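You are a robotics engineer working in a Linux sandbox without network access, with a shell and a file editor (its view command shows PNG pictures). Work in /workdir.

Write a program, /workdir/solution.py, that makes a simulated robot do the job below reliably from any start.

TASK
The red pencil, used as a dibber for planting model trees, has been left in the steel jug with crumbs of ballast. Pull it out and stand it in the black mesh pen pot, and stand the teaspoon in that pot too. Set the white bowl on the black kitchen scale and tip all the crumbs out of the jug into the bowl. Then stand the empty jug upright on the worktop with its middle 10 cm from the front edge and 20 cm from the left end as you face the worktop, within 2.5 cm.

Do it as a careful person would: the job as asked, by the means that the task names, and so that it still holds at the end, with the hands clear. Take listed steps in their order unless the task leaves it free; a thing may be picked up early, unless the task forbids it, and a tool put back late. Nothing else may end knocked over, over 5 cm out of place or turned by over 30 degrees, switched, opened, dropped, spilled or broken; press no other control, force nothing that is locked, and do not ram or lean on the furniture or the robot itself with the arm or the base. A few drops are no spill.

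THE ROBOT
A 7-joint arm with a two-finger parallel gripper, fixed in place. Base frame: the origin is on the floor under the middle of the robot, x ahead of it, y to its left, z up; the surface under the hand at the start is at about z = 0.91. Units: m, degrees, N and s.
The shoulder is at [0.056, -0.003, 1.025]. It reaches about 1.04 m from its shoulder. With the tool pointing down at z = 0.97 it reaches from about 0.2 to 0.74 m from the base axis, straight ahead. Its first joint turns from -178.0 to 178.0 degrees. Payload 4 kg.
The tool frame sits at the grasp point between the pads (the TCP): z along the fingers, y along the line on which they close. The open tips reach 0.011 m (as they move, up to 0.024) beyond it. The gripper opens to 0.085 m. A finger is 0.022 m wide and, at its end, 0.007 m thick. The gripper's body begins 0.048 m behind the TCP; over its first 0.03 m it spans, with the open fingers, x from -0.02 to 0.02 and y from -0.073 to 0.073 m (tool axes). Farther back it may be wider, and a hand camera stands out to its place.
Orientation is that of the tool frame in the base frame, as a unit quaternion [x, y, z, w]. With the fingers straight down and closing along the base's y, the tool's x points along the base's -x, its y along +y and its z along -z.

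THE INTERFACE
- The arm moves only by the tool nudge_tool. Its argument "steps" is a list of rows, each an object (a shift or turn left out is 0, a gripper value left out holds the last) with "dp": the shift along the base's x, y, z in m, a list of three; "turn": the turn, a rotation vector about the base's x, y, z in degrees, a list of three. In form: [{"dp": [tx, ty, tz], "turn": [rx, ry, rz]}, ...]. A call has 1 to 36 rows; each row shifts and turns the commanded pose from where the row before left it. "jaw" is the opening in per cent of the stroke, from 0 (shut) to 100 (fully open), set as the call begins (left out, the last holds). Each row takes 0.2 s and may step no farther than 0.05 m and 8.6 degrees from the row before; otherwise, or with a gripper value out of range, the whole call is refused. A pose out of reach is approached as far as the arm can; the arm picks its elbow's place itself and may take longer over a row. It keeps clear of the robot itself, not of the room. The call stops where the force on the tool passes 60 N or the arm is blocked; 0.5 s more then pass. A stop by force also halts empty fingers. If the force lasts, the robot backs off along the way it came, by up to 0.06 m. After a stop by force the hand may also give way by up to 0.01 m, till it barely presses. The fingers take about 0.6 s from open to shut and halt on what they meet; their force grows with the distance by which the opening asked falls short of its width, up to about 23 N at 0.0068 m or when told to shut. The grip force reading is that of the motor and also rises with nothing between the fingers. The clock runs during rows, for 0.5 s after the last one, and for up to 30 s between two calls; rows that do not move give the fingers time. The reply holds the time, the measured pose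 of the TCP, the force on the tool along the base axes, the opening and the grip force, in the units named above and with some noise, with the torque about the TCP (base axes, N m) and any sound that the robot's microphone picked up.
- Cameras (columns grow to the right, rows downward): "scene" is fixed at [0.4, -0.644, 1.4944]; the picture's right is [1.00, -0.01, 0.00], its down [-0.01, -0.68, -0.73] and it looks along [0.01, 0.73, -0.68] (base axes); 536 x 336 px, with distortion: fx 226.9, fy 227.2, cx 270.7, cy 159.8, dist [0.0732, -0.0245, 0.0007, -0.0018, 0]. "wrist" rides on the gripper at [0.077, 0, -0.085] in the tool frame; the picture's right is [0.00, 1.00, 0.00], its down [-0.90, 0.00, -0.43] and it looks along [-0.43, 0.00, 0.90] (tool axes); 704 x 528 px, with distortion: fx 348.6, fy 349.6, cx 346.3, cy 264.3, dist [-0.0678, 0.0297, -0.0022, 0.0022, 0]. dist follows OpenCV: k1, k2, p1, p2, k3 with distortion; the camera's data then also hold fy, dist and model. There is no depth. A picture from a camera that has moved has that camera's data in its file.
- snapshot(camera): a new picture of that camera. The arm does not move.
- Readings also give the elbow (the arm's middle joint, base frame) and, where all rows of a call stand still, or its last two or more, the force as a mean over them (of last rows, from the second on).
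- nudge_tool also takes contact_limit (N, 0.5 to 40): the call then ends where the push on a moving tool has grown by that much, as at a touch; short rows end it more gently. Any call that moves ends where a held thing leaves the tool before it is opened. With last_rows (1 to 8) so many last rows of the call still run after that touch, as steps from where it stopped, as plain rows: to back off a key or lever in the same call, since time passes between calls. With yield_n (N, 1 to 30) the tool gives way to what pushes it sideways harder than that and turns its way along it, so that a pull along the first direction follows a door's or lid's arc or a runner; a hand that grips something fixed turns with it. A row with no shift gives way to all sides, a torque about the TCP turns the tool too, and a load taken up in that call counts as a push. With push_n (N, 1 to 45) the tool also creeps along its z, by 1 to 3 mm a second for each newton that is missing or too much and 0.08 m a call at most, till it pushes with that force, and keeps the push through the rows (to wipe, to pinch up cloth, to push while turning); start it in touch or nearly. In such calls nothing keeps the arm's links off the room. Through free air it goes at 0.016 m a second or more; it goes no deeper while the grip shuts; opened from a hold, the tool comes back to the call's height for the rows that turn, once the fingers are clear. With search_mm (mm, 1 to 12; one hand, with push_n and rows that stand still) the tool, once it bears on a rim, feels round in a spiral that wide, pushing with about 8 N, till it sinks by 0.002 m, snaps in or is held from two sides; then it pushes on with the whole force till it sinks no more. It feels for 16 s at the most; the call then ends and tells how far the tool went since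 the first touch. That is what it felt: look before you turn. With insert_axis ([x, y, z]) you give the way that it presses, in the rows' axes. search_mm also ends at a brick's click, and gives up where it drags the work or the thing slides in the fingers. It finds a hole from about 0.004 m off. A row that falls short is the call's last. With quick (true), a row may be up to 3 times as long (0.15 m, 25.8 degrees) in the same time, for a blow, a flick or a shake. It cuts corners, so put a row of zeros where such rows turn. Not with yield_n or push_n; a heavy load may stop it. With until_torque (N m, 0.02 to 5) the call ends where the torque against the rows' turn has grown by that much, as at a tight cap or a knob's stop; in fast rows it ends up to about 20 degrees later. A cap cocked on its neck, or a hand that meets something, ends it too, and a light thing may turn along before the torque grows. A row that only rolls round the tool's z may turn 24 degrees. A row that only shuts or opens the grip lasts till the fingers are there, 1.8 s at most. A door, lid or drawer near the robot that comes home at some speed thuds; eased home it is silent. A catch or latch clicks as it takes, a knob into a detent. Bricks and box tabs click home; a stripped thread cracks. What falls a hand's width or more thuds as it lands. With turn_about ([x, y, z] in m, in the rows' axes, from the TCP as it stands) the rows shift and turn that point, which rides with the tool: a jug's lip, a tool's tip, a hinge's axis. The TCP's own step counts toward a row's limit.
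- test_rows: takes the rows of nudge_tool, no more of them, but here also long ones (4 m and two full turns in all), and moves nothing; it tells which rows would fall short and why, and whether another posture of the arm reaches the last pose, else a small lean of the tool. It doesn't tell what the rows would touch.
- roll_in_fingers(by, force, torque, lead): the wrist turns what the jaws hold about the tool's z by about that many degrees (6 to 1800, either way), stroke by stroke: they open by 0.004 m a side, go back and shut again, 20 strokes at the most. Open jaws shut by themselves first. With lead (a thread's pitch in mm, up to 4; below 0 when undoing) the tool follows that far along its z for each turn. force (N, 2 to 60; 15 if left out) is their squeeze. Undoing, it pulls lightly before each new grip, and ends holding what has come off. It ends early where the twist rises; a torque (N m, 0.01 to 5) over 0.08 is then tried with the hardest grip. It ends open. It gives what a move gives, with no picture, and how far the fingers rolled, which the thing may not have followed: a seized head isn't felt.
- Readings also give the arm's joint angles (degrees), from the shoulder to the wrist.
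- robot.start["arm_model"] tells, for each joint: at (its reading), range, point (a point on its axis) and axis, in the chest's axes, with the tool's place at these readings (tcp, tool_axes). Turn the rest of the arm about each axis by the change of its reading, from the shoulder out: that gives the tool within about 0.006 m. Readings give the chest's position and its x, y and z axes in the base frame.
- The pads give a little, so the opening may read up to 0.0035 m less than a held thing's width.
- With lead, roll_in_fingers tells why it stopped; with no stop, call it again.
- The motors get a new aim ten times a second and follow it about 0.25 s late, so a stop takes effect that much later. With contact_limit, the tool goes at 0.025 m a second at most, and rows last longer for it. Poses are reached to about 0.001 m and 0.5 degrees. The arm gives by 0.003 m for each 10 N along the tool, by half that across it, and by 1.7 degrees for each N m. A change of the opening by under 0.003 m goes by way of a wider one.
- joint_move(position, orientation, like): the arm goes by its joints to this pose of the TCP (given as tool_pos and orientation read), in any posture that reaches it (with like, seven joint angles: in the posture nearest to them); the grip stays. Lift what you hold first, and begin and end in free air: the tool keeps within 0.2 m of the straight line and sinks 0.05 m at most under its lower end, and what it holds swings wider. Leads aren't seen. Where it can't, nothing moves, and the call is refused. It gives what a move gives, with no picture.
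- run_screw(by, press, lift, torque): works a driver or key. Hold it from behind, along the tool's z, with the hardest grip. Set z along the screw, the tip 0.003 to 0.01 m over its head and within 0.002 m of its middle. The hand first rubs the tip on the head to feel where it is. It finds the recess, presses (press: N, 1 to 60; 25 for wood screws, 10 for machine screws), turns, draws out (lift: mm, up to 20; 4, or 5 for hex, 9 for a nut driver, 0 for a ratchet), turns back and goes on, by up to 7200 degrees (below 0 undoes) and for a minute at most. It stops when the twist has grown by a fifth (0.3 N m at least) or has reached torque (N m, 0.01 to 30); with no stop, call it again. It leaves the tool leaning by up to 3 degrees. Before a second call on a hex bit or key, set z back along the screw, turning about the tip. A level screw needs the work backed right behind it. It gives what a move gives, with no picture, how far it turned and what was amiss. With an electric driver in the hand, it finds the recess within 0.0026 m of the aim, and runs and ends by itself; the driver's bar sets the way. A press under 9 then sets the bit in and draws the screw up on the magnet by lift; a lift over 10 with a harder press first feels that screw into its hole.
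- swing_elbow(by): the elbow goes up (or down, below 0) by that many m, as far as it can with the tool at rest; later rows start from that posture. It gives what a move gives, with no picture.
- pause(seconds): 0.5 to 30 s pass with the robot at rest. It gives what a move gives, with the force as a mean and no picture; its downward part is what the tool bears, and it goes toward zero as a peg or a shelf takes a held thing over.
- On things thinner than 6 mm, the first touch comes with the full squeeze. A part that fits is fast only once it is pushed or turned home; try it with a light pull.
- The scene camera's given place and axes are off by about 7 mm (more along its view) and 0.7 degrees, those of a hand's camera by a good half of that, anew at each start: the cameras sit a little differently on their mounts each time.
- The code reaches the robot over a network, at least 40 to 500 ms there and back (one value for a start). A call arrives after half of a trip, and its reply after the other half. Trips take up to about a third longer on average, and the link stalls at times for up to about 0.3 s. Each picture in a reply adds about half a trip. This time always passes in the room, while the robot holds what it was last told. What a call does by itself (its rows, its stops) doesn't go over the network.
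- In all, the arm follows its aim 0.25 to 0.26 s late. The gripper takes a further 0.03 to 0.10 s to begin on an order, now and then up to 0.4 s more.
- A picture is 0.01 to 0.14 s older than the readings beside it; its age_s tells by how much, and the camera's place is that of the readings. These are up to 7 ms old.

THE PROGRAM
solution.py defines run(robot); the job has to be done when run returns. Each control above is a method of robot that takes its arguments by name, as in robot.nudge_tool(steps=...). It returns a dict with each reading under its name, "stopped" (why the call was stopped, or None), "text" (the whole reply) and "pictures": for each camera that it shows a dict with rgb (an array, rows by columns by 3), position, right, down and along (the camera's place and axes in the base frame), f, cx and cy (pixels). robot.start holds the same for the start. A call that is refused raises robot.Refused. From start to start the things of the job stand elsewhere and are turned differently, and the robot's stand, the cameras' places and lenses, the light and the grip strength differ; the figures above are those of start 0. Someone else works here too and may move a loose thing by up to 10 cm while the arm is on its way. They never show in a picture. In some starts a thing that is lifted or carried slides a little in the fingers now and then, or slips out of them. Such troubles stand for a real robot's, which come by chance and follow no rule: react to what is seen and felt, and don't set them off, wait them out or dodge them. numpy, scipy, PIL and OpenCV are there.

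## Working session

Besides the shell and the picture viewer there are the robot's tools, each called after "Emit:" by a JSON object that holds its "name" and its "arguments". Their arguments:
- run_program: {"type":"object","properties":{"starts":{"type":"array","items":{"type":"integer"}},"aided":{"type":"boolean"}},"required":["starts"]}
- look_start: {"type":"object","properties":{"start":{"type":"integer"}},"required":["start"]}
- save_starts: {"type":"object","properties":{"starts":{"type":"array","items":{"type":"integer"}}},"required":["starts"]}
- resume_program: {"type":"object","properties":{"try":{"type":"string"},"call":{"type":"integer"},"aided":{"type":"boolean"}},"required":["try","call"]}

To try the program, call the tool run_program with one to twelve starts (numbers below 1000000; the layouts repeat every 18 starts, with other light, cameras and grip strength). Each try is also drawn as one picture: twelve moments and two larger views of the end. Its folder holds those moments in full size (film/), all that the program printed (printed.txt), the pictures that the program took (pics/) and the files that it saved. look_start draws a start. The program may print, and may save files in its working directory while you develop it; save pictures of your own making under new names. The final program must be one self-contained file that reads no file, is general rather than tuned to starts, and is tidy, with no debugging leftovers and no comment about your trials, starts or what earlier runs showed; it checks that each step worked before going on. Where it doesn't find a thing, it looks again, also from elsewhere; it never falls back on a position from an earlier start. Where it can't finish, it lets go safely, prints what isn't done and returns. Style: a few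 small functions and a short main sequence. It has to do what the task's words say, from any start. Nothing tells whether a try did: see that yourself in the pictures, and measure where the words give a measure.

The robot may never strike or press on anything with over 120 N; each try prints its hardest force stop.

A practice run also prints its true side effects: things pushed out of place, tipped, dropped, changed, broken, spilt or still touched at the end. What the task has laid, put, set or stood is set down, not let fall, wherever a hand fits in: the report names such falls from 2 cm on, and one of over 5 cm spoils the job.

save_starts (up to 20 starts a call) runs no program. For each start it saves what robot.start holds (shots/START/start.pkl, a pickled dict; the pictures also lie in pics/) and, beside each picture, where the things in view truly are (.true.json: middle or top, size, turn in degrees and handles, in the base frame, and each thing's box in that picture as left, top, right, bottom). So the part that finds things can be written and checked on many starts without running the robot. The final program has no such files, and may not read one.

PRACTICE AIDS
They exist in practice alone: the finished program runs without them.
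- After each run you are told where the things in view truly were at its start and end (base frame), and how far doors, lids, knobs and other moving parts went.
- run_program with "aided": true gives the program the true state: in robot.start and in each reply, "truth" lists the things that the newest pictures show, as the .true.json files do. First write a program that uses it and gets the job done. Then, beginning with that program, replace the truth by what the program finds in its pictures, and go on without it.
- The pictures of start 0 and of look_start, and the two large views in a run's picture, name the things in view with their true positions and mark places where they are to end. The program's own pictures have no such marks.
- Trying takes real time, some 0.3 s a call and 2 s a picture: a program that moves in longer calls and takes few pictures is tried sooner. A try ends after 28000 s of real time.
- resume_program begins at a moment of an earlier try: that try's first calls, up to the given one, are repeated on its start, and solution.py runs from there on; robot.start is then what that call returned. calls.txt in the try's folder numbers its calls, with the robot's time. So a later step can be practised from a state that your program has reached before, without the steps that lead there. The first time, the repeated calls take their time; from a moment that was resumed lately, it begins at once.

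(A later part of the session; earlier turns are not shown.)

```bash
cd /workdir; ls; ls runs | tail -20; wc -l parts/*; cat runs/026_start8/log.txt | head -150
```

```text
__pycache__
base.py
build.sh
cam.py
dev
ex.py
exp.sh
grid.py
kin.py
lay.py
mont.py
parts
pics
runs
shots
solution.py
src
start0
t1.py
tab.py
014_start4
015_start4
016_start4
016_start6
017_start15
017_start6
018_start15
019_start15
020_start15
021_start1
021_start19
022_start1
022_start19
023_start15
024_start15
024_start6
025_start10
025_start15
026_start12
026_start8
  123 parts/1_geometry.py
  107 parts/2_things.py
  198 parts/3_vision.py
  170 parts/4_arm.py
  132 parts/5_eye.py
  103 parts/6_plans.py
  183 parts/7_steps.py
 1016 total
 jaw #1 0 -> 0.0
 go #3 t9 n6 c-0.9 [457 317 1208] 66/27 [28 11 -0.6 71 -17 77 65]
 go #6 t13 n13 c-1.0 [442 100 1213] 57/25 [8.1 0.0 10 81 -21 86 94]
 go #10 t18 n14 c-0.9 [437 -107 1218] 44/20 [-30 5.7 1.3 72 -20 96 120]
 go #16 t32 n14 c-0.6 [452 -214 1212] -62/26 [-13 4.0 3.4 78 18 80 -77]
 go #20 t37 n7 c-1.0 [466 -440 1208] -69/28 [-40 22 1.8 56 12 77 -51]
mount [1.3 -1.2 7.5] [-0.4 0.1 -0.2]
 search bowl n6 0.61 [639 -211 910] err[1.9 -0.1 0.0] yaw 0/-66 slope 0 tilt 0/0 z[0.91, 0.978]
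 search scale n6 0.57 [649 0.4 910] 
 search tins n6 0.57 [670 398 910] 
 search jug n6 0.39 [618 248 910] err[0.8 -0.8 0.0] yaw -42/-40 slope 0 tilt 0/0 z[0.91, 1.026]
 search pen pot n6 0.39 [490 195 910] err[-1.0 -1.1 0.0] yaw 0/3 slope 0 tilt 0/0 z[0.91, 1.008]
 search box n6 0.59 [919 -100 910] 
 search corner of the worktop n6 0.56 [428 549 910] 
 search glass n6 0.30 [734 -498 910] 
 search teaspoon n6 0.39 [539 -390 910] err[0.6 0.6 0.0] yaw -23/-22 slope 0 tilt 0/0 z[0.91, 0.924]
 search pencil n6 0.24 [713 345 914] err[-3.8 -3.1 0.0] yaw 48/-131 slope 0 tilt 0/112 z[0.909, 0.919]
 go #24 t70 n8 c-1.4 [439 198 1183] 1/16 [30 5.8 -4.2 77 9.0 83 -34]
 search pen pot n1 0.34 [491 196 910] err[-0.3 -0.1 0.0] yaw 0/3 slope 0 tilt 0/0 z[0.91, 1.008]
 go #27 t76 n6 c-1.1 [675 311 1090] 46/16 [24 47 -2.7 30 -3.5 89 19]
 go #31 t83 n8 c-0.3 [605 358 1061] -7/36 [46 32 -0.8 71 34 59 -8.7]
 search pencil n2 0.21 [713 344 914] err[-4.4 -4.0 0.0] yaw -131/-131 slope 0 tilt 0/112 z[0.909, 0.919]
 jaw #34 0.022 -> 21.9
 go #36 t92 n2 c4.2 [687 314 1060] 50/15 [23 50 -1.0 29 -5.6 88 25]
 track #39 pencil 0.38 vis 1.00 err[-2.9 -4.6 0.0] yaw -131/-131 slope 0 tilt 0/112 z[0.909, 0.919]
 track #42 pencil 0.41 vis 1.00 err[-3.2 -3.9 0.0] yaw -131/-131 slope 0 tilt 0/112 z[0.909, 0.919]
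   stop 43 nudge_tool stopped in row 7: touch F [1.0 0.8 1.8]
 touch #43 22.9 [1.0 0.8 1.8] [23 50 -1.7 47 -5.2 70 27]
SETBACK 44 the fingers did not get round the pencil
 go #47 t108 n7 c-1.5 [453 162 1183] 45/16 [16 4.9 -0.2 78 -7.7 82 28]
 search pen pot n1 0.32 [492 194 910] err[0.8 -1.7 0.0] yaw 0/3 slope 0 tilt 0/0 z[0.91, 1.008]
 go #51 t114 n6 c-1.1 [676 310 1090] 46/16 [24 46 -1.2 30 -4.9 89 20]
 go #55 t121 n7 c-0.3 [606 358 1061] -6/36 [47 32 1.8 72 32 57 -8.0]
 search pencil n2 0.20 [712 344 914] err[-4.8 -4.3 0.0] yaw -130/-131 slope 0 tilt 0/112 z[0.909, 0.919]
 jaw #58 0.022 -> 21.9
 go #60 t131 n2 c4.8 [686 315 1060] 42/15 [25 48 -0.2 32 -4.2 86 17]
 track #63 pencil 0.37 vis 1.00 err[-2.6 -2.0 0.0] yaw -130/-131 slope 0 tilt 0/112 z[0.909, 0.919]
 track #66 pencil 0.33 vis 0.92 err[-1.5 -2.6 0.0] yaw -130/-131 slope 0 tilt 0/112 z[0.909, 0.919]
   stop 67 nudge_tool stopped in row 7: touch F [-0.1 -0.4 0.3]
 touch #67 23.3 [-0.1 -0.4 0.3] [25 49 -0.8 48 -3.7 68 18]
SETBACK 68 the fingers did not get round the pencil
 go #71 t146 n6 c-1.5 [454 161 1183] 45/16 [19 4.9 2.8 78 -7.8 83 29]
 search pen pot n1 0.32 [491 196 910] err[0.1 0.0 0.0] yaw 0/3 slope 0 tilt 0/0 z[0.91, 1.008]
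 go #75 t153 n6 c-1.0 [678 311 1090] 46/16 [24 47 -1.7 28 -4.5 90 20]
 go #79 t160 n7 c-0.3 [607 359 1060] -7/35 [46 32 0.1 71 33 58 -8.1]
 search pencil n2 0.19 [714 345 914] err[-3.4 -3.1 0.0] yaw -130/-131 slope 0 tilt 0/112 z[0.909, 0.919]
 jaw #82 0.022 -> 21.9
 go #84 t172 n2 c4.5 [676 300 1010] 52/5 [25 57 3.3 21 -5.0 98 25]
 track #87 pencil 0.33 vis 1.00 err[-5.9 -7.1 0.0] yaw -130/-131 slope 0 tilt 0/112 z[0.909, 0.919]
 track #90 pencil 0.29 vis 0.88 err[-5.0 -5.9 0.0] yaw -130/-131 slope 0 tilt 0/112 z[0.909, 0.919]
   stop 91 nudge_tool stopped in row 8: touch F [-0.2 0.9 1.1]
 touch #91 12.0 [-0.2 0.9 1.1] [25 56 -0.3 36 -1.8 84 25]
SETBACK 92 the fingers did not get round the pencil
 go #95 t190 n7 c-1.4 [454 163 1183] 46/16 [18 5.0 1.7 78 -8.0 83 28]
 search pen pot n1 0.36 [490 195 910] err[-0.7 -0.6 0.0] yaw 0/3 slope 0 tilt 0/0 z[0.91, 1.008]
 go #99 t197 n6 c-1.1 [674 308 1089] 45/16 [24 46 0.5 32 -6.1 88 21]
 go #103 t203 n7 c-0.3 [604 356 1060] -7/35 [46 32 -0.5 72 33 58 -8.8]
 search pencil n2 0.21 [714 345 914] err[-3.3 -2.7 0.0] yaw -130/-131 slope 0 tilt 0/112 z[0.909, 0.919]
 jaw #106 0.022 -> 21.9
 go #108 t213 n2 c5.0 [688 315 1061] 49/15 [24 50 -0.7 29 -6.0 88 25]
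 track #111 pencil 0.39 vis 1.00 err[-2.9 -3.4 0.0] yaw -130/-131 slope 0 tilt 0/112 z[0.909, 0.919]
 track #114 pencil 0.35 vis 0.92 err[-3.1 -3.8 0.0] yaw -130/-131 slope 0 tilt 0/112 z[0.909, 0.919]
   stop 115 nudge_tool stopped in row 7: touch F [-0.7 0.3 0.4]
 touch #115 23.2 [-0.7 0.3 0.4] [23 50 -1.4 47 -5.7 70 27]
SETBACK 116 the fingers did not get round the pencil
 go #119 t229 n7 c-1.5 [452 161 1182] 46/16 [17 5.0 0.6 78 -7.7 83 28]
 search pen pot n1 0.34 [491 194 910] err[0.0 -1.5 0.0] yaw 0/3 slope 0 tilt 0/0 z[0.91, 1.008]
 go #123 t236 n6 c-1.1 [676 310 1089] 46/16 [24 46 0.1 31 -5.9 88 20]
 go #127 t243 n7 c-0.3 [606 358 1060] -7/36 [46 32 -0.5 71 33 58 -9.0]
 search pencil n2 0.20 [712 343 914] err[-5.2 -4.9 0.0] yaw -130/-131 slope 0 tilt 0/112 z[0.909, 0.919]
 jaw #130 0.022 -> 21.9
 go #133 t258 n3 c5.6 [682 309 1009] 42/5 [26 60 -1.6 15 0.0 100 16]
 track #136 pencil 0.42 vis 1.00 err[-4.2 -5.8 0.0] yaw -130/-131 slope 0 tilt 0/112 z[0.909, 0.919]
 track #139 pencil 0.40 vis 0.98 err[-4.1 -4.4 0.0] yaw -130/-131 slope 0 tilt 0/112 z[0.909, 0.919]
   stop 140 nudge_tool stopped in row 8: touch F [-0.6 -0.2 2.3]
 touch #140 12.5 [-0.6 -0.2 2.3] [25 58 -1.9 30 0.2 87 16]
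SETBACK 141 the fingers did not get round the pencil
 go #144 t273 n6 c-1.4 [440 198 1182] 0/16 [33 5.9 -0.8 77 8.7 84 -34]
 search pen pot n1 0.29 [491 194 910] err[0.1 -1.5 0.0] yaw 0/3 slope 0 tilt 0/0 z[0.91, 1.008]
 go #147 t279 n6 c-1.1 [676 310 1089] 45/16 [24 46 -0.9 31 -5.0 88 20]
 go #151 t286 n7 c-0.3 [605 358 1060] -7/36 [47 32 1.5 71 32 58 -7.9]
 search pencil n2 0.21 [713 344 914] err[-4.0 -3.7 0.0] yaw -130/-131 slope 0 tilt 0/112 z[0.909, 0.919]
 jaw #154 0.022 -> 21.9
 go #156 t296 n2 c5.4 [674 300 1009] 42/5 [25 56 -2.3 24 0.5 95 16]
 track #159 pencil 0.38 vis 0.97 err[-4.6 -6.0 0.0] yaw -130/-131 slope 0 tilt 0/112 z[0.909, 0.919]
 track #162 pencil 0.34 vis 0.88 err[-5.3 -5.9 0.0] yaw -130/-131 slope 0 tilt 0/112 z[0.909, 0.919]
   stop 163 nudge_tool stopped in row 8: touch F [-1.0 -0.1 0.2]
 touch #163 11.5 [-1.0 -0.1 0.2] [24 55 -2.6 38 0.7 83 16]
SETBACK 164 the fingers did not get round the pencil
```

```bash
cd /workdir; cat parts/1_geometry.py parts/2_*.py parts/3_*.py
```

```text
"""Pencil and teaspoon into the pen pot, bowl onto the scale, crumbs into the bowl, jug onto its place.

Things are found in the hand camera's pictures by their outlines and colours. Poses are 4 x 4 matrices.
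"""
from bisect import insort
from collections import namedtuple
from contextlib import suppress
from functools import partial
from itertools import combinations, product

import cv2
import numpy as np
from numpy.linalg import inv, norm
from scipy.optimize import least_squares
from scipy.spatial.transform import Rotation as Rot

UP = np.array([0.0, 0.0, 1.0])
TOP = 0.91          # height of the worktop
TIP = 0.023         # how far the nearly shut fingertips reach beyond the TCP
OPEN = 0.085        # the widest gap
RELEASE = 0.016     # how much wider the fingers go to let go
MIDDLE, REACH = np.array([0.62, -0.07, TOP]), (0.38, 0.78)    # the area that is searched


class Setback(Exception):
    """A step did not work."""


# ---------------------------------------------------------------- geometry

def unit(v):
    return np.asarray(v, float) / norm(v, axis=-1, keepdims=True)


def heading(degrees):
    angle = np.radians(degrees)
    return np.stack([np.cos(angle), np.sin(angle), 0 * angle], -1)


def bearing(v):
    return np.degrees(np.arctan2(v[1], v[0]))


def slant(toward, tilt):
    """The direction that leans from straight down toward a heading."""
    return heading(toward) * np.sin(np.radians(tilt)) - UP * np.cos(np.radians(tilt))


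def frame(origin, z, y):
    pose = np.eye(4)
    x = unit(np.cross(y, z))
    pose[:3] = np.column_stack([x, np.cross(unit(z), x), unit(z), origin])
    return pose


def motion(six):
    """The pose, or poses, for a shift and a rotation vector in degrees."""
    six = np.asarray(six, float)
    pose = np.tile(np.eye(4), six.shape[:-1] + (1, 1))
    pose[..., :3, :3] = Rot.from_rotvec(six[..., 3:], degrees=True).as_matrix()
    pose[..., :3, 3] = six[..., :3]
    return pose


def upright(place, yaw):
    return motion([*place, 0, 0, yaw])


def shifted(pose, by):
    pose = pose.copy()
    pose[..., :3, 3] += by
    return pose


def turned(pose, axis, degrees, about):
    return shifted(motion([0, 0, 0, *unit(axis) * degrees]) @ shifted(pose, -about), about)


def carried(pose, points):
    """Takes points from a pose's own frame to the frame that the pose is given in."""
    return np.asarray(points) @ np.swapaxes(pose[..., :3, :3], -1, -2) + pose[..., None, :3, 3]


def apart(a, b):
    return norm(a[..., :2, 3] - b[..., :2, 3], axis=-1)


def slants(pose):
    return pose[..., 2, 2] < 0.9999


def outside(a, b):
    """Signed distance from a corner, given how far a point is beyond each of its two sides."""
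    return np.hypot(np.maximum(a, 0), np.maximum(b, 0)) + np.minimum(np.maximum(a, b), 0)


def through(keys, step=0.03, angle=7.0):
    """Poses in small steps along straight lines through the key poses."""
    path = [keys[0]]
    for a, b in zip(keys, keys[1:]):
        move = np.r_[b[:3, 3] - a[:3, 3], Rot.from_matrix(b[:3, :3] @ a[:3, :3].T).as_rotvec(degrees=True)]
        count = int(max(norm(move[:3]) / step, norm(move[3:]) / angle)) + 1
        path.extend(shifted(motion(np.outer(np.arange(1, count + 1) / count, move)) @ shifted(a, -a[:3, 3]), a[:3, 3]))


def ring(radius, z, count=48):
    return heading(np.linspace(0, 360, count + 1)) * np.reshape(radius, (-1, 1)) + z * UP


def line(*corners):
    sides = [np.linspace(a, b, int(norm(np.subtract(b, a)) / 0.005) + 1)[:-1] for a, b in zip(corners, corners[1:])]
    return np.vstack([*sides, corners[-1]])


def mirrored(curve):
    return [curve, curve * [1, -1, 1]]


def balls(centres, radius):
    return np.column_stack([centres, np.full(len(centres), radius)])


# ---------------------------------------------------------------- the things

class Thing:
    """A thing in its own frame: outline curves, spots of known colour, and the room it takes up.

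    A tube is (x, y, inner radius, outer radius, height) and stands upright; a ball is (x, y, z, radius).
    """

    def __init__(self, name, curves, spots, sure, tubes=(), body=(), yaws=(0,)):
        self.name, self.spots, self.sure, self.yaws = name, spots, sure, yaws
        self.tubes, self.body = np.reshape(tubes, (-1, 5)), np.reshape(body, (-1, 4))
        self.points = np.vstack([(curve[1:] + curve[:-1]) / 2 for curve in curves])
        self.tangents = unit(np.vstack([np.diff(curve, axis=0) for curve in curves]))

    def distance(self, points):
        if not len(self.tubes):
            return (norm(points[..., None, :] - self.body[:, :3], axis=-1) - self.body[:, 3]).min(-1, initial=1)
        x, y, inner, outer, height = self.tubes.T
        radial = np.hypot(points[..., :1] - x, points[..., 1:2] - y)
        return outside(np.maximum(radial - outer, inner - radial), points[..., 2:] - height).min(-1)


SPOUTED = 0.039 + 0.009 * np.exp(-np.linspace(-10, 10, 49) ** 2)
JUG = Thing('jug', [ring(SPOUTED, 0.115), ring(0.046, 0.005, 24), *mirrored(line((0.046, 0.007, 0.103), (0.072, 0.007, 0.103)))],
            {'steel': np.vstack([ring(0.03, 0.115, 12), line((-0.042, 0, 0.115), (-0.036, 0, 0.115))])}, 0.3,
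            [(0, 0, 0, 0.04, 0.116), (0, 0, 0, 0.048, 0.06), (-0.036, 0, 0, 0.012, 0.116),
             (0.055, 0, 0, 0.012, 0.104), (0.078, 0, 0, 0.013, 0.102)],
            np.vstack([balls(ring(0.036, 0.014, 8), 0.014), balls(ring(0.022, 0.055, 6), 0.025),
                       balls(ring(0.031, 0.107, 8), 0.01), [(0.07, 0, 0.075, 0.026), (0.058, 0, 0.045, 0.016)]]),
            range(0, 360, 15))
JUG_MIDDLE = np.array([0.01, 0, 0])
POT = Thing('pen pot', [ring(0.039, 0.097), ring(0.036, 0.004, 24)],
            {'dark': np.vstack([ring(0.038, 0.096, 24), ring(0.025, 0.003, 12)])}, 0.18, [(0, 0, 0.036, 0.04, 0.098)])
BOWL = Thing('bowl', [ring(0.0745, 0.067)], {'pale': ring(0.066, 0.067, 16)}, 0.25, [(0, 0, 0, 0.075, 0.068)],
             np.vstack([balls(ring(0.058, 0.052, 10), 0.019), balls(ring(0.028, 0.022, 6), 0.022)]))
SCALE = Thing('scale', [*mirrored(line((-0.09, 0.085, 0.016), (0.09, 0.085, 0.016))),
                        *(line((x, -0.065, 0.016), (x, 0.065, 0.016)) for x in (-0.11, 0.11))],
              {'dark': ring(0.062, 0.018, 16), 'pale': line((-0.094, -0.025, 0.018), (-0.094, 0.025, 0.018))}, 0.2,
              [(x, y, 0, 0.055, 0.018) for x in (-0.06, 0, 0.06) for y in (-0.035, 0.035)], yaws=range(0, 360, 5))
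PAN = np.array([0.018, 0, 0.018])
STEM = line((-0.066, 0, 0.002), (-0.03, 0, 0.006), (0.012, 0, 0.013), (0.022, 0, 0.011))
STEM_SIDE = STEM + np.outer(np.interp(STEM[:, 0], (-0.05, 0.012), (0.0043, 0.0018)), (0, 1, 0))
STEM_END = ring(0.0043, 0, 12)[3:10] + STEM[0] + [0.001, 0, 0]
SCOOP, SCOOP_MIDDLE = ring(1, 0, 24) * [-0.0228, 0.0133, 0], np.array([0.0475, 0, 0.009])
SPOON = Thing('teaspoon', [SCOOP[1:-1] + SCOOP_MIDDLE, STEM_END, *mirrored(STEM_SIDE)],
              {'metal': np.vstack([STEM, 0.7 * SCOOP[::2] + SCOOP_MIDDLE]), 'light': ring(1, 0, 12) * [0.08, 0.025, 0],
               'bare': np.vstack([*mirrored(STEM_SIDE[:-2] + [0, 0.003, 0]), STEM_END - [0.004, 0, 0],
                                  1.25 * SCOOP[2:-2] + SCOOP_MIDDLE])}, 0.2,
              body=np.vstack([balls(STEM[::3], 0.005), balls(0.55 * SCOOP[:-1:6] + SCOOP_MIDDLE, 0.007)]),
              yaws=range(0, 360, 5))
HELD_SPOON = Thing('teaspoon', [SCOOP[1:-1] + SCOOP_MIDDLE, STEM_END, STEM_END, *mirrored(STEM_SIDE)],
                   {'not red': STEM}, 0)
SHAFT = line((-0.066, 0, 0), (0.066, 0, 0))
PENCIL = Thing('pencil', mirrored(SHAFT + [0, 0.0037, 0]),
               {'red': SHAFT, 'not red': np.vstack([*mirrored(SHAFT[::2] + [0, 0.008, 0]),
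                                                    *(SHAFT[::2] / 22 + [x, 0, 0] for x in (-0.072, 0.072))])}, 0.1,
               body=balls(np.linspace(-1.25 * SHAFT[-1], 1.25 * SHAFT[-1], 15), 0.005))
TINS = Thing('tins', [ring(0.036, 0.143), ring(0.011, 0.143, 12)], {'blue': ring(0.006, 0.143, 6)}, 0.2,
             [(0, 0, 0, 0.038, 0.144)])
GLASS = Thing('glass', [ring(0.039, 0.105)], {'metal': ring(0.012, 0.05, 8), 'bare': ring(0.05, 0.105, 12)}, 0.12,
              [(0, 0, 0, 0.041, 0.107)])
BOX = Thing('box', mirrored(line((-0.085, 0, 0.064), (-0.085, 0.049, 0.064), (0.085, 0.049, 0.064), (0.085, 0, 0.064))),
            {'red': ring(0.035, 0.066, 12)}, 0.15, [(x, 0, 0, 0.056, 0.068) for x in (-0.04, 0, 0.04)], yaws=range(0, 180, 10))
CORNER = Thing('corner of the worktop', [line((0, -0.2, 0), (0, 0, 0), (0.2, 0, 0))],
               {'light': line((0.01, -0.1, 0), (0.01, -0.01, 0), (0.1, -0.01, 0))}, 0.4, yaws=(-4, -2, 0, 2, 4))
THINGS = BOWL, SCALE, TINS, JUG, POT, BOX, CORNER, GLASS, SPOON, PENCIL
UNKNOWN = Thing('whatever may stand on the worktop', [SHAFT], {}, 1, [(10.3, 0, 0, 10, TOP + 0.17)])


def hand(gap, thing=None, grip=None):
    """Balls in the tool frame that cover the hand and a thing that it holds; grip is the tool's pose on the thing."""
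    side = [(0.005, gap / 2 + 0.002, TIP - 0.007, 0.006), (-0.005, gap / 2 + 0.002, TIP - 0.007, 0.006),
            (0, gap / 2 + 0.004, -0.008, 0.012), (0, gap / 2 + 0.012, -0.034, 0.02), (0, gap / 3 + 0.028, -0.055, 0.019),
            (0, gap / 8 + 0.045, -0.08, 0.02), (0.063, 0.024, -0.167, 0.027)]
    middle = [(0, 0, -0.078, 0.028), (0.089, 0, -0.108, 0.025), (0.058, 0, -0.125, 0.015)]
    wrist = [(0, 0, z, 0.043) for z in np.arange(-0.135, -0.32, -0.035)]
    load = balls(carried(inv(grip), thing.body[:, :3]), thing.body[:, 3]) if thing else np.empty((0, 4))
    return np.vstack([side, np.multiply(side, [1, -1, 1, 1]), middle, wrist, load])


class Room:
    """Where the things were last seen, and what the arm has to keep clear of."""

    def __init__(self, scene_camera):
        self.scene_camera, self.poses, self.potted = scene_camera, {}, []

    def update(self, thing, pose):
        for content in self.potted * (thing is POT):
            self.poses[content] = shifted(self.poses[content], (pose - self.poses[POT])[:3, 3])
        self.poses[thing] = pose

    @property
    def front(self):
        return self.poses[CORNER][0, 3] if CORNER in self.poses else 0.33

    def clearance(self, centres, radii, ignore=()):
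        """The least gap between anything and each row of balls. The worktop, being known well, counts as farther."""
        x, z, camera = centres[..., 0] - self.front, centres[..., 2] - TOP, centres - self.scene_camera
        worktop, wall, cupboard, ceiling = outside(-x, z), 0.59 - x, outside(0.26 - x, 0.5 - z), 0.72 - z
        gaps = [worktop + 0.02 * (worktop > radii), wall, cupboard, ceiling,
                outside(norm(camera[..., :2], axis=-1) - 0.05, -camera[..., 2] - 0.04)]
        for thing, pose in self.poses.items():
            if thing not in ignore:
                gaps.append(thing.distance(carried(inv(pose), centres)))
        return (np.min(gaps, 0) - radii).min(-1)


# ---------------------------------------------------------------- seeing

def woody(rgb):
    r, g, b = np.moveaxis(rgb, -1, 0)
    return (r > 1.45 * b) & (r < 2.3 * b) & (g > 0.68 * r)


def colours(rgb):
    """Where a picture, in colours relative to the worktop's, shows each kind of surface."""
    r, g, b = np.moveaxis(cv2.GaussianBlur(rgb, None, 0.7) + 0.02, -1, 0)
    grey = np.uint8(np.clip(100 + 800 * np.log((g + 0.1) / (r + 0.1)) + 600 * np.maximum(0.42 - r, 0), 0, 255))
    metal = np.clip((np.float32(grey) - cv2.medianBlur(grey, 121) - 10) / 30, 0, 1)
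    red = (g < 0.68 * r) & (r > 0.15)
    kinds = {'light': g > 0.5, 'dark': g < 0.55, 'pale': (b > 0.9) & (b > 1.25 * r), 'blue': b > 3 * r,
             'steel': (g < 1.1) & ((b > 1.12 * r) | (g < 0.5)), 'metal': metal, 'bare': 1 - metal,
             'red': red, 'not red': ~red}
    return {kind: np.float32(mask) for kind, mask in kinds.items()}


def edges(rgb, faint=0.052):
    """Directions of the edges in brightness and hue, as doubled angles (cos, sin); the length nears 1 at a clear edge."""
    layers = cv2.GaussianBlur(np.dstack([rgb, 7 * np.log((rgb[..., 1] + 0.15) / (rgb[..., 0] + 0.15))]), None, 0.6)
    dx, dy = (cv2.Sobel(layers, cv2.CV_32F, *d) / 8 for d in ((1, 0), (0, 1)))
    xx, yy, xy = (cv2.transform(part, np.ones((1, 4))) for part in (dx * dx, dy * dy, dx * dy))
    strength = np.sqrt(xx + yy) + 1e-6
    return np.dstack([yy - xx, -2 * xy]) / (strength * (strength + faint) + faint ** 2)[..., None]


def plane(middle, reach, step):
    """A level grid of points round a middle."""
    x, y = np.meshgrid(*(np.arange(-r, r, step) for r in reach))
    return np.dstack([x, y, 0 * x]) + middle


class View:
    """A picture of the hand camera. What the hand's balls hide is marked as not clear."""

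    def __init__(self, picture, tool, mount, wood, shape):
        self.lens = np.array([[picture['f'], 0, picture['cx']], [0, picture['fy'], picture['cy']], [0, 0, 1]])
        self.rgb = cv2.undistort(np.float32(picture['rgb'] / wood), self.lens, np.array(picture['dist']))
        self.camera, self.colours, self.edges = tool @ mount, colours(self.rgb), edges(self.rgb)
        self.clear = np.pad(np.ones(np.subtract(self.rgb.shape[:2], 8), np.float32), 4)
        for seen, radius in zip(carried(inv(mount), shape[:, :3]) @ self.lens.T, shape[:, 3]):
            if seen[2] > 1.2 * radius:
                cv2.circle(self.clear, np.int32(seen[:2] / seen[2]), int(picture['f'] * (radius + 0.004) / seen[2]), 0, -1)

    def project(self, points):
        seen = carried(inv(self.camera), points) @ self.lens.T
        return np.float32(seen[..., :2] / np.maximum(seen[..., 2:], 1e-3))

    def sample(self, image, points):
        return cv2.remap(image, self.project(points), None, cv2.INTER_LINEAR)

    def rays(self, pixels):
        return np.column_stack([pixels, np.ones(len(pixels))]) @ (self.camera[:3, :3] @ inv(self.lens)).T


def meet(origin, rays, point=TOP * UP, normal=UP):
    """Where rays meet a plane."""
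    return origin + rays * ((point - origin) @ normal / (rays @ normal))[:, None]


def mount_error(views, wood):
    """The shift and turn of the camera on its mount that makes the grain of the worktop agree between views."""
    step, spread = 0.00125, np.repeat([0.003, 0.3], 3)
    grid = plane(MIDDLE, REACH, step)
    maps = [view.sample(view.rgb, grid) * np.float32(wood) for view in views]
    masks = [cv2.erode(np.uint8(woody(rgb) & (rgb[..., 0] > 70)), np.ones((31, 31))) for rgb in maps]
    grain = [np.uint8(np.clip(128 + 8 * (rgb - cv2.GaussianBlur(rgb, None, 5))[..., 1], 0, 255)) for rgb in maps]
    pairs = []
    for i, j in combinations(range(len(views)), 2):
        marks = cv2.goodFeaturesToTrack(grain[i], 150, 0.05, 12, mask=masks[i] & masks[j], blockSize=15)
        if marks is not None:
            found, ok, _ = cv2.calcOpticalFlowPyrLK(grain[i], grain[j], marks, None, winSize=(31, 31), maxLevel=2)
            spots = (grid[0, 0] + step * pixels[ok > 0] @ np.eye(2, 3) for pixels in (marks, found))
            pairs.append([(views[k].camera, carried(inv(views[k].camera), its)) for k, its in zip((i, j), spots)])

    def misfit(six):
        def landed(camera, rays):
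            camera = camera @ motion(six * spread)
            return meet(camera[:3, 3], rays @ camera[:3, :3].T)[:, :2].ravel()
        return np.concatenate([(landed(*a) - landed(*b)) / 0.0003 for a, b in pairs] + [six])

    return motion(least_squares(misfit, np.zeros(6), loss='cauchy').x * spread)


def pooled(views, points, values, unseen=0.0):
    """For each point, the mean of its values over the views that show it."""
    clear = np.array([view.sample(view.clear, points) for view in views])
    return ((clear * values).sum(0) + 0.2 * unseen) / (clear.sum(0) + 0.2)


def share(views, points, kind):
    return pooled(views, points, [view.sample(view.colours[kind], points) for view in views], 0.5)


def visible(thing, views, pose):
    return np.max([view.sample(view.clear, carried(pose, thing.points)[None]) for view in views], 0).mean()


def match(thing, views, poses, blur=0.7):
    """How well each pose explains the views, from 0 to 1."""
    points, ahead = carried(poses, thing.points), carried(poses, thing.points + 0.001 * thing.tangents)
    fits = []
    for view in views:
        along = view.project(ahead) - view.project(points)
        angle = 2 * np.arctan2(along[..., 1], along[..., 0])
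        edge = view.sample(cv2.GaussianBlur(view.edges, None, blur), points)
        fits.append(edge[..., 0] * np.cos(angle) + edge[..., 1] * np.sin(angle))
    shares = [share(views, carried(poses, spots), kind).mean(1) for kind, spots in thing.spots.items()]
    return pooled(views, points, fits).mean(1) * np.prod(shares, 0)


def refine(thing, views, pose, spread=None, pivot=np.eye(4)):
    """The best score and pose near a guess, by ever finer random shifts and turns of a frame on the thing."""
    if spread is None:
        spread = [0.004, 0.004, 0.004, 0, 3, 3] if slants(pose) else [0.004, 0.004, 0, 0, 0, 5 * (len(thing.yaws) > 1)]
    rng = np.random.default_rng(0)
    for size in 0.6 ** np.arange(7):
        steps = rng.normal(size=(120, 6)) * np.linspace(0, size, 120)[:, None] * spread
        poses = pose @ pivot @ motion(steps) @ inv(pivot)
        scores = match(thing, views, poses, 0.6 + 1.5 * size)
        pose = poses[scores.argmax()]
    return scores.max(), pose


def standing(thing, views, middle, reach):
    """Upright poses round a middle at which the thing fits a map made from the views."""
    level, step = np.median(thing.points[:, 2]), 0.002
    grid = plane(middle + level * UP, reach, step)
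    field = np.array([edges(view.sample(view.rgb, grid), 0.087) for view in views])
    field = [cv2.GaussianBlur(pooled(views, grid, field[..., i]), None, 1) for i in (0, 1)]
    spots = [(share(views, grid, kind), its) for kind, its in thing.spots.items() if abs(its[:, 2] - level).max() < 0.02]
    flat, maps = abs(thing.points[:, 2] - level) < 0.02, []

    def mean_under(image, points, weights=1):
        cells = np.int32(np.round(carried(upright([0, 0, 0], yaw), points)[:, 1::-1] / step))
        kernel = np.zeros(2 * abs(cells).max(0) + 1)
        np.add.at(kernel, tuple((cells + abs(cells).max(0)).T), weights / len(cells))
        return cv2.filter2D(image, -1, kernel)

    for yaw in thing.yaws:
        angle = 2 * np.radians(bearing(thing.tangents[flat].T) + yaw)
        fit = sum(mean_under(part, thing.points[flat], wave(angle)) for part, wave in zip(field, (np.cos, np.sin)))
        maps.append(fit * np.prod([mean_under(*spot) for spot in spots], 0))
    best, turn = np.max(maps, 0), np.take(thing.yaws, np.argmax(maps, 0))
    peaks = best == cv2.dilate(best, np.ones((5, 5)))
    return motion(np.column_stack([grid[peaks] - level * UP, np.outer(turn[peaks], UP)])[np.argsort(-best[peaks])[:200]])


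def red_strokes(view):
    """The rays to the two ends of each long, thin red patch in a view."""
    _, labels, stats, _ = cv2.connectedComponentsWithStats(np.uint8(view.colours['red'] * view.clear))
    for label in np.flatnonzero(stats[1:, 4] > 50) + 1:
        pixels = np.float32(np.argwhere(labels == label)[:, ::-1])
        along, middle = cv2.fitLine(pixels, cv2.DIST_WELSCH, 0, 0.01, 0.01).reshape(2, 2)
        spans = (pixels - middle) @ along
        if np.ptp(spans) ** 2 > 4 * len(pixels):
            yield view.rays(middle + np.outer([spans.min(), spans.max()], along))


def pencils(views):
    """Poses of a pencil, lying or slanting, that line up with red strokes; x points to its lower end."""
    strokes = [(view.camera[:3, 3], rays) for view in views for rays in red_strokes(view)]
    poses = []
    for eye, rays in strokes:
        ends = meet(eye, rays, (TOP + 0.004) * UP)
        options = [ends, ends[::-1]]
        for other, its in strokes:
            if norm(other - eye) > 0.02:
                ends = meet(eye, rays, other, np.cross(*its))
                options += [ends[np.argsort(-ends[:, 2])]] * bool(TOP + 0.018 < ends[:, 2].max() < TOP + 0.2)
        for high, low in options:
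            if low[2] > TOP - 0.01 and 0.04 < norm(high - low) < 0.18:
                across = np.cross(UP, low - high)
                poses.append(frame(high + 0.068 * unit(low - high), np.cross(low - high, across), across))
    return np.reshape(poses, (-1, 4, 4))


def search(thing, views, allowed, middle=MIDDLE, reach=REACH):
    """The best score and pose of a thing among the allowed places. A pencil is taken to lie flat if in doubt."""
    poses = pencils(views) if thing is PENCIL else standing(thing, views, middle, reach)
    poses = poses[allowed(poses)]
    groups = [its for its in (poses[slants(poses)], poses[~slants(poses)]) if len(its)]
    found = [refine(thing, views, its[i]) for its in groups for i in np.argsort(-match(thing, views, its, 2))[:3]]
    return max(found, key=lambda one: one[0] * (0.75 if slants(one[1]) else 1), default=(0, None))


def holds_crumbs(view, pose):
    """Whether the jug's floor is much darker than its wall."""
    def brightness(points):
        points = carried(pose, points)[None]
        return view.sample(view.rgb, points)[..., 1][view.sample(view.clear, points) > 0.5]

    floor = brightness(np.vstack([ring(radius, 0.005) for radius in (0.01, 0.02, 0.03)]))
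    return np.sum(floor < 0.55 * np.median(brightness(ring(0.042, 0.06)))) > 0.15 * len(floor)
```

```bash
cd /workdir; cat parts/4_*.py parts/5_*.py
```

```text
# ---------------------------------------------------------------- moving

def ball_joint(turns):
    """Z-Y-Z angles that change smoothly along a path."""
    first = np.unwrap(np.arctan2(turns[:, 1, 2], turns[:, 0, 2]), period=np.pi)
    rest = Rot.from_euler('Z', -first[:, None]).as_matrix() @ turns
    last = np.unwrap(np.arctan2(rest[:, 1, 0], rest[:, 1, 1]))
    return np.degrees(np.column_stack([first, np.arctan2(rest[:, 0, 2], rest[:, 2, 2]), last]))


Way = namedtuple('Way', 'cost keys grip posture')


class Arm:
    """Plans and makes moves. The load is a held thing and the tool's pose on it; safe is a pose to back off to."""

    def __init__(self, robot, room):
        self.robot, self.room, self.reading, self.load = robot, room, robot.start, ()
        self.safe, self.tried, self.rng = None, [], np.random.default_rng(0)
        model = robot.start['arm_model']
        points = np.array(model['point'] + [model['tcp']])
        self.shoulder = np.array(robot.start['chest position']) + [*points[0, :2], points[1, 2]]
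        self.bones = norm(np.diff(points[1::2], axis=0), axis=1)
        self.limits = np.array(model['range']).T

    @property
    def pose(self):
        return motion([*self.reading['tool_pos'], *Rot.from_quat(self.reading['orientation']).as_rotvec(degrees=True)])

    @property
    def joints(self):
        return np.array(self.reading['joint angles'])

    @property
    def gap(self):
        return self.reading['finger_gap']

    @property
    def shape(self):
        return hand(self.gap, *self.load)

    def forward(self, joints):
        """The elbow's places and the tool's poses."""
        upper = Rot.from_euler('ZYZ', joints[:, :3] * [1, 1, -1], degrees=True)
        fore = upper * Rot.from_euler('Y', joints[:, 3:4], degrees=True)
        tool = fore * Rot.from_euler('ZYZ', joints[:, 4:] * [-1, 1, -1] + [0, 0, 180], degrees=True)
        elbows = self.shoulder + self.bones[0] * upper.apply(UP)
        places = elbows + self.bones[1] * fore.apply(UP) + self.bones[2] * tool.apply(UP)
        return elbows, motion(np.hstack([places, tool.as_rotvec(degrees=True)]))

    def inverse(self, path):
        """Joint paths for a tool path, with the elbow on top or to either side and the wrist bent either way."""
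        a, b, c = self.bones
        reach = path[:, :3, 3] - c * path[:, :3, 2] - self.shoulder
        span = norm(reach, axis=1)
        bend = np.arccos(np.clip((span ** 2 - a * a - b * b) / (2 * a * b), -1, 1))
        lean = np.arccos(reach[:, 2] / span) - np.arctan2(b * np.sin(bend), a + b * np.cos(bend))
        if bend.min() < 0.25 or lean.min() < -0.15:
            return
        for swivel in (0, -30, 30):
            upper = Rot.from_rotvec(unit(reach) * swivel, degrees=True) * Rot.from_euler('ZY', np.column_stack([np.radians(bearing(reach.T)), lean]))
            wrist = (upper * Rot.from_euler('Y', bend[:, None])).inv().as_matrix() @ path[:, :3, :3]
            shoulder = ball_joint(upper.as_matrix())
            if abs(shoulder[0, 2]) > 90:
                shoulder = shoulder * [1, -1, 1] + [180, 0, 180]
            joints = np.column_stack([shoulder, np.degrees(bend), ball_joint(wrist)]) * [1, 1, -1, 1, -1, 1, -1]
            for either in (joints + [0, 0, 0, 0, 0, 0, 180], joints * [1, 1, 1, 1, 1, -1, 1] + [0, 0, 0, 0, 180, 0, 0]):
                yield either - 360 * np.round(either.mean(0) / 360)

    def forearm_clearance(self, elbows, poses):
        wrists = poses[:, :3, 3] - self.bones[2] * poses[:, :3, 2]
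        return np.minimum(self.room.clearance(np.linspace(elbows, wrists, 6, axis=1), 0.055), 2 * elbows[:, 0] + 0.1)

    def rate(self, keys, shape, ignore, origin):
        """The cost of a straight path through key poses, and the posture to begin it in."""
        path, best = through(keys), (np.inf, None)
        free = self.room.clearance(carried(path, shape[:, :3]), shape[:, 3], ignore).min()
        for joints in self.inverse(path) if free > 0 else ():
            spare = max(np.minimum(joints - self.limits[0], self.limits[1] - joints).min() - 4, 1e-3)
            cost = 3 / spare + 0.006 / free + abs(joints[0] - origin).max() / 400 + abs(joints[0, 2]) / 300
            cost += 2 * (origin[5] * joints[0, 5] < 0) * (len(shape) > len(hand(0)))
            if len(path) > 1:
                cost += 6 / (abs(joints[:, 5]).min() + 2) + abs(np.diff(joints, axis=0)).max() / 40
            if cost < min(best[0], 20):
                cost += 0.006 / max(self.forearm_clearance(*self.forward(joints)).min(), 1e-6)
                best = (cost, joints[0]) if cost < best[0] else best
        return best

    def ranked(self, options, shape=None, ignore=(), count=6, origin=None):
        """The best workable ways among options of (cost, key poses, grip), the best first."""
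        shape, ways = self.shape if shape is None else shape, []
        for cost, keys, grip in sorted(options, key=lambda option: option[0]):
            if len(ways) >= count and ways[count - 1].cost < cost + 0.6:
                break
            strain, posture = self.rate(keys, shape, ignore, self.joints if origin is None else origin)
            if strain < 20:
                insort(ways, Way(cost + strain, keys, grip, posture), key=lambda way: way.cost)
        return ways

    def route(self, goal):
        """Postures on a clear path to a goal posture. A load stays low and over the worktop, and a vessel level."""
        start, shape = self.joints, self.shape
        via = middle = (start + goal) / 2
        parts = np.linspace(0, 1, 40)[:, None]
        for size in (1, 0.6, 0.3):
            vias = via + self.rng.normal(size=(100, 7)) * np.linspace(0, size, 100)[:, None] * [15, 20, 10, 25, 40, 40, 40]
            vias = np.clip(vias, *(self.limits + [[8], [-8]]))[:, None]
            paths = start + (goal - start) * parts + (vias - middle) * (1 - abs(2 * parts - 1))
            elbows, poses = self.forward(paths.reshape(-1, 7))
            gaps = np.minimum(self.room.clearance(carried(poses, shape[:, :3]), shape[:, 3]),
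                              self.forearm_clearance(elbows, poses) + 0.02).reshape(100, -1)
            ends = np.minimum(gaps[:, :1] + 0.15 * parts.T, gaps[:, -1:] + 0.15 * (1 - parts.T))
            costs = 200 * (np.minimum(ends, 0.035 if self.load else 0.08) - gaps).max(1) + 200 * np.maximum(0.015 - gaps, 0).max(1)
            costs += norm(np.diff(paths, axis=1), axis=2).sum(1) / 200
            if self.load:
                held = (poses @ inv(self.load[1])).reshape(100, -1, 4, 4)
                costs += 15 * held[..., 2, 3].max(1) + 30 * np.maximum(self.room.front + 0.08 - held[..., 0, 3], 0).mean(1)
                costs += 10 * (1 - held[..., 2, 2].min(1)) * (self.load[0] in (JUG, BOWL))
            via, gap = vias[costs.argmin(), 0], gaps[costs.argmin()]
        if gap.min() < min(gap[0], gap[-1], 0.004) - 0.002:
            return []
        legs = [(start, via), (via, goal)] if abs(via - middle).max() > 1 else [(start, goal)]
        return np.vstack([np.linspace(a, b, int(abs(b - a).max() / 70) + 2)[1:] for a, b in legs])

    def start_on(self, ways):
        """Goes to the first pose of the best way that the arm can get to, and returns that way."""
        self.safe = None
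        for way in ways[:6]:
            stops = self.route(way.posture)
            if len(stops):
                with suppress(self.robot.Refused):
                    for posture, pose in zip(stops, [*self.forward(stops)[1][:-1], way.keys[0]]):
                        self.note(self.robot.joint_move(position=pose[:3, 3].tolist(), like=posture.tolist(),
                                                        orientation=Rot.from_matrix(pose[:3, :3]).as_quat().tolist()))
                    self.safe = way.keys[0]
                    return way
        raise Setback('the arm finds no way there')

    def note(self, reading, touch=False):
        """Takes in the reply to a move and tells whether it ended at a touch."""
        self.reading, stop = reading, reading['stopped']
        if self.load and (self.gap < 0.0015 or 'left the tool' in str(stop)):
            thing, grip = self.load
            self.room.poses[thing], self.load = upright([*(self.pose @ inv(grip))[:2, 3], TOP], 0), ()
            raise Setback(f'the {thing.name} slipped out of the fingers')
        if stop and not touch:
            raise Setback(stop)
        return bool(stop)

    def follow(self, *keys, step=0.03, angle=7.0, **options):
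        """Moves along straight lines through key poses and tells whether a touch ended the move."""
        path = through([self.pose, *keys], step, angle)
        turns = Rot.from_matrix(path[1:, :3, :3] @ np.swapaxes(path[:-1, :3, :3], 1, 2)).as_rotvec(degrees=True)
        rows = [{'dp': dp.tolist(), 'turn': turn.tolist()} for dp, turn in zip(np.diff(path[:, :3, 3], axis=0), turns)]
        for first in range(0, len(rows), 36):
            if self.note(self.robot.nudge_tool(steps=rows[first:first + 36], **options), 'contact_limit' in options):
                return True
        return False

    def touch_down(self, goal, beyond, force=2.5):
        """Lowers the tool gently to a touch near a pose, or a little beyond it. Returns how far above it that was."""
        if not self.follow(shifted(goal, 0.006 * UP), step=0.005, contact_limit=4):
            self.follow(shifted(goal, -beyond * UP), step=0.001, contact_limit=force)
        return (self.pose - goal)[2, 3]

    def jaw(self, gap):
        self.load = ()
        self.note(self.robot.nudge_tool(steps=[{}] * 2, jaw=100 * gap / OPEN), touch=True)


# ---------------------------------------------------------------- looking

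def camera_pose(picture):
    return frame(picture['position'], picture['along'], picture['down'])


class Eye:
    """Takes pictures with the hand camera and keeps the room's poses up to date."""

    def __init__(self, arm):
        self.arm, self.room, self.views = arm, arm.room, []
        picture = arm.robot.start['pictures']['wrist']
        self.mount = self.nominal = inv(arm.pose) @ camera_pose(picture)
        rgb = np.float32(picture['rgb'][::3, ::3])
        self.wood = np.median(rgb[woody(rgb) & (rgb[..., 0] > 70)], 0)
        self.first = View(picture, arm.pose, self.mount, self.wood, arm.shape)

    def snap(self, shape=None):
        self.arm.note(self.arm.robot.pause(seconds=0.5))
        picture = self.arm.robot.snapshot(camera='wrist')['pictures']['wrist']
        tool = camera_pose(picture) @ inv(self.nominal)
        tool[:3, 3] = self.arm.pose[:3, 3]
        return View(picture, tool, self.mount, self.wood, self.arm.shape if shape is None else shape)

    def look(self, point, distance, earlier=(), facing=None, across=np.eye(3)):
        """Takes a picture of a point from above, away from the earlier views along the axes across."""
        options = []
        for toward, tilt, roll in product(bearing(point) + np.array([0, -60, 60]), (0, 15, 30, 45), range(0, 360, 45)):
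            sight = slant(toward, tilt)
            camera = frame(point - distance * sight, sight, -heading(roll)) @ motion([0, 0, 0, -10, 0, 0])
            nearest = min([norm((view.camera - camera)[:3, 3] @ across) for view in earlier] + [0.12])
            askew = 0 if facing is None else abs(heading(roll) @ heading(facing + 90))
            options.append((tilt / 30 - 15 * nearest + askew, [camera @ inv(self.mount)], None))
        self.arm.start_on(self.arm.ranked(options))
        return self.snap()

    def sweep(self, across):
        """Pictures along the whole worktop, with the hand kept above whatever may stand on it."""
        self.room.poses[UNKNOWN], views = np.eye(4), []
        for y in np.linspace(0.42, -0.55, 5):
            with suppress(Setback):
                views.append(self.look(np.array([across, y, TOP]), 0.42, facing=90))
        del self.room.poses[UNKNOWN]
        return views

    def survey(self):
        """Calibrates the camera and finds all things, sweeping a second time if any is missing."""
        self.arm.jaw(0)
        views = [self.first, *self.sweep(0.52)]
        error = mount_error(views, self.wood)
        self.mount = self.mount @ error
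        for view in views:
            view.camera = view.camera @ error
        if not all([self.find(thing, views) for thing in THINGS]):
            views += self.sweep(0.62)
            for thing in THINGS:
                if not self.find(thing, views) and thing not in (TINS, BOX, GLASS):
                    raise Setback(f'the {thing.name} was not found')

    def possible(self, thing, poses):
        """Which poses are on the worktop and not taken by something else."""
        places, fine = poses[:, :3, 3], np.ones(len(poses), bool)
        for other, pose in self.room.poses.items():
            if other is CORNER and thing is not CORNER:
                fine &= (places[:, 0] > pose[0, 3]) & (places[:, 1] < pose[1, 3])
            elif thing is CORNER and other is not CORNER:
                fine &= (places[:, 0] < pose[0, 3]) & (places[:, 1] > pose[1, 3])
            elif other is not thing and thing is not PENCIL and len(other.tubes):
                fine &= (other.distance(carried(inv(pose), places)) > 0) & (apart(poses, pose) > 0.04) | (places[:, 2] > TOP + 0.01)
        return fine

    def find(self, thing, views, *area):
        score, pose = search(thing, views, lambda poses: self.possible(thing, poses), *area)
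        if score > thing.sure:
            self.room.update(thing, pose)
        return score > thing.sure

    def notice_moves(self):
        """Finds again those things that the latest views do not show where they were."""
        for thing, pose in list(self.room.poses.items()):
            if thing not in (CORNER, SCALE) and pose[2, 3] < TOP + 0.01 and visible(thing, self.views, pose) > 0.5:
                if match(thing, self.views, pose[None], 2)[0] < 0.3 * thing.sure:
                    self.find(thing, self.views, pose[:3, 3], (0.2, 0.2))

    def locate(self, thing, least=1):
        """Looks for a thing where it was last seen, from several sides if need be, and then all over the worktop."""
        for again in (False, True):
            if again or thing not in self.room.poses:
                self.find(thing, self.sweep(0.62 if again else 0.52))
            self.views = []
            while thing in self.room.poses and len(self.views) < 3:
                place, axes = self.room.poses[thing][:3, 3], self.room.poses[thing][:3, :3]
                self.views.append(self.look(place + np.median(thing.points[:, 2]) * UP, 0.27, self.views,
                                            across=axes[:, 1] if thing is PENCIL else axes))
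                if len(self.views) >= least and self.find(thing, self.views, place, (0.2, 0.2)):
                    self.notice_moves()
                    return self.room.poses[thing]
        raise Setback(f'the {thing.name} was not found')

    def would_see(self, thing, tool):
        """The part of a thing that the camera would show past the hand and its load."""
        rays = carried(inv(tool @ self.mount) @ self.room.poses[thing], thing.points)
        shape = self.arm.shape
        centres = carried(inv(self.mount), shape[:, :3])
        hidden = (norm(np.cross(unit(rays)[:, None], centres), axis=-1) < shape[:, 3]) & (centres[:, 2] > 1.2 * shape[:, 3])
        return np.mean((abs(rays[:, :2]) < [0.95, 0.72] * rays[:, 2:]).all(1) & ~hidden.any(1))

    def track(self, thing):
        """Checks from where the hand is where a thing is now, and returns how far that is from where it was."""
        views, pose = [self.snap()], self.room.poses[thing]
        part = visible(thing, views, pose)
        if part > 0.3:
            seen = refine(thing, views + self.views * bool(slants(pose)), pose)[1]
            if match(thing, views, seen[None])[0] > (0.35 if thing is SPOON else 0.6) * thing.sure * part:
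                self.room.update(thing, seen)
            elif thing is PENCIL or not self.find(thing, views, pose[:3, 3], (0.15, 0.15)):
                raise Setback(f'the {thing.name} is no longer where it was')
        return apart(self.room.poses[thing], pose)

    def check_load(self):
        """Measures how the held thing has swung between the pads, and how far the jug has slid. Returns the view."""
        thing, grip = self.arm.load
        views, pose = [self.snap(hand(self.arm.gap))], self.arm.pose @ inv(grip)
        pads = grip @ upright(0.7 * TIP * UP * (thing in (PENCIL, SPOON)), 0)
        slides = np.linspace(-0.012, 0.012, 13) if thing is JUG else [0]
        slips = np.array(list(product(slides, [0], slides, [0], range(-60, 61, 2), [0])))
        poses = pose @ pads @ motion(slips) @ inv(pads)
        scores = match(HELD_SPOON if thing is SPOON else thing, views, poses, 2.5)
        scores /= 1 + norm(slips / [0.03, 1, 0.03, 1, 90, 1], axis=1) ** 2
        if scores.max() > 1.3 * scores[len(scores) // 2] + 0.03:
            self.arm.load = thing, inv(poses[scores.argmax()]) @ self.arm.pose
        return views[0]
```

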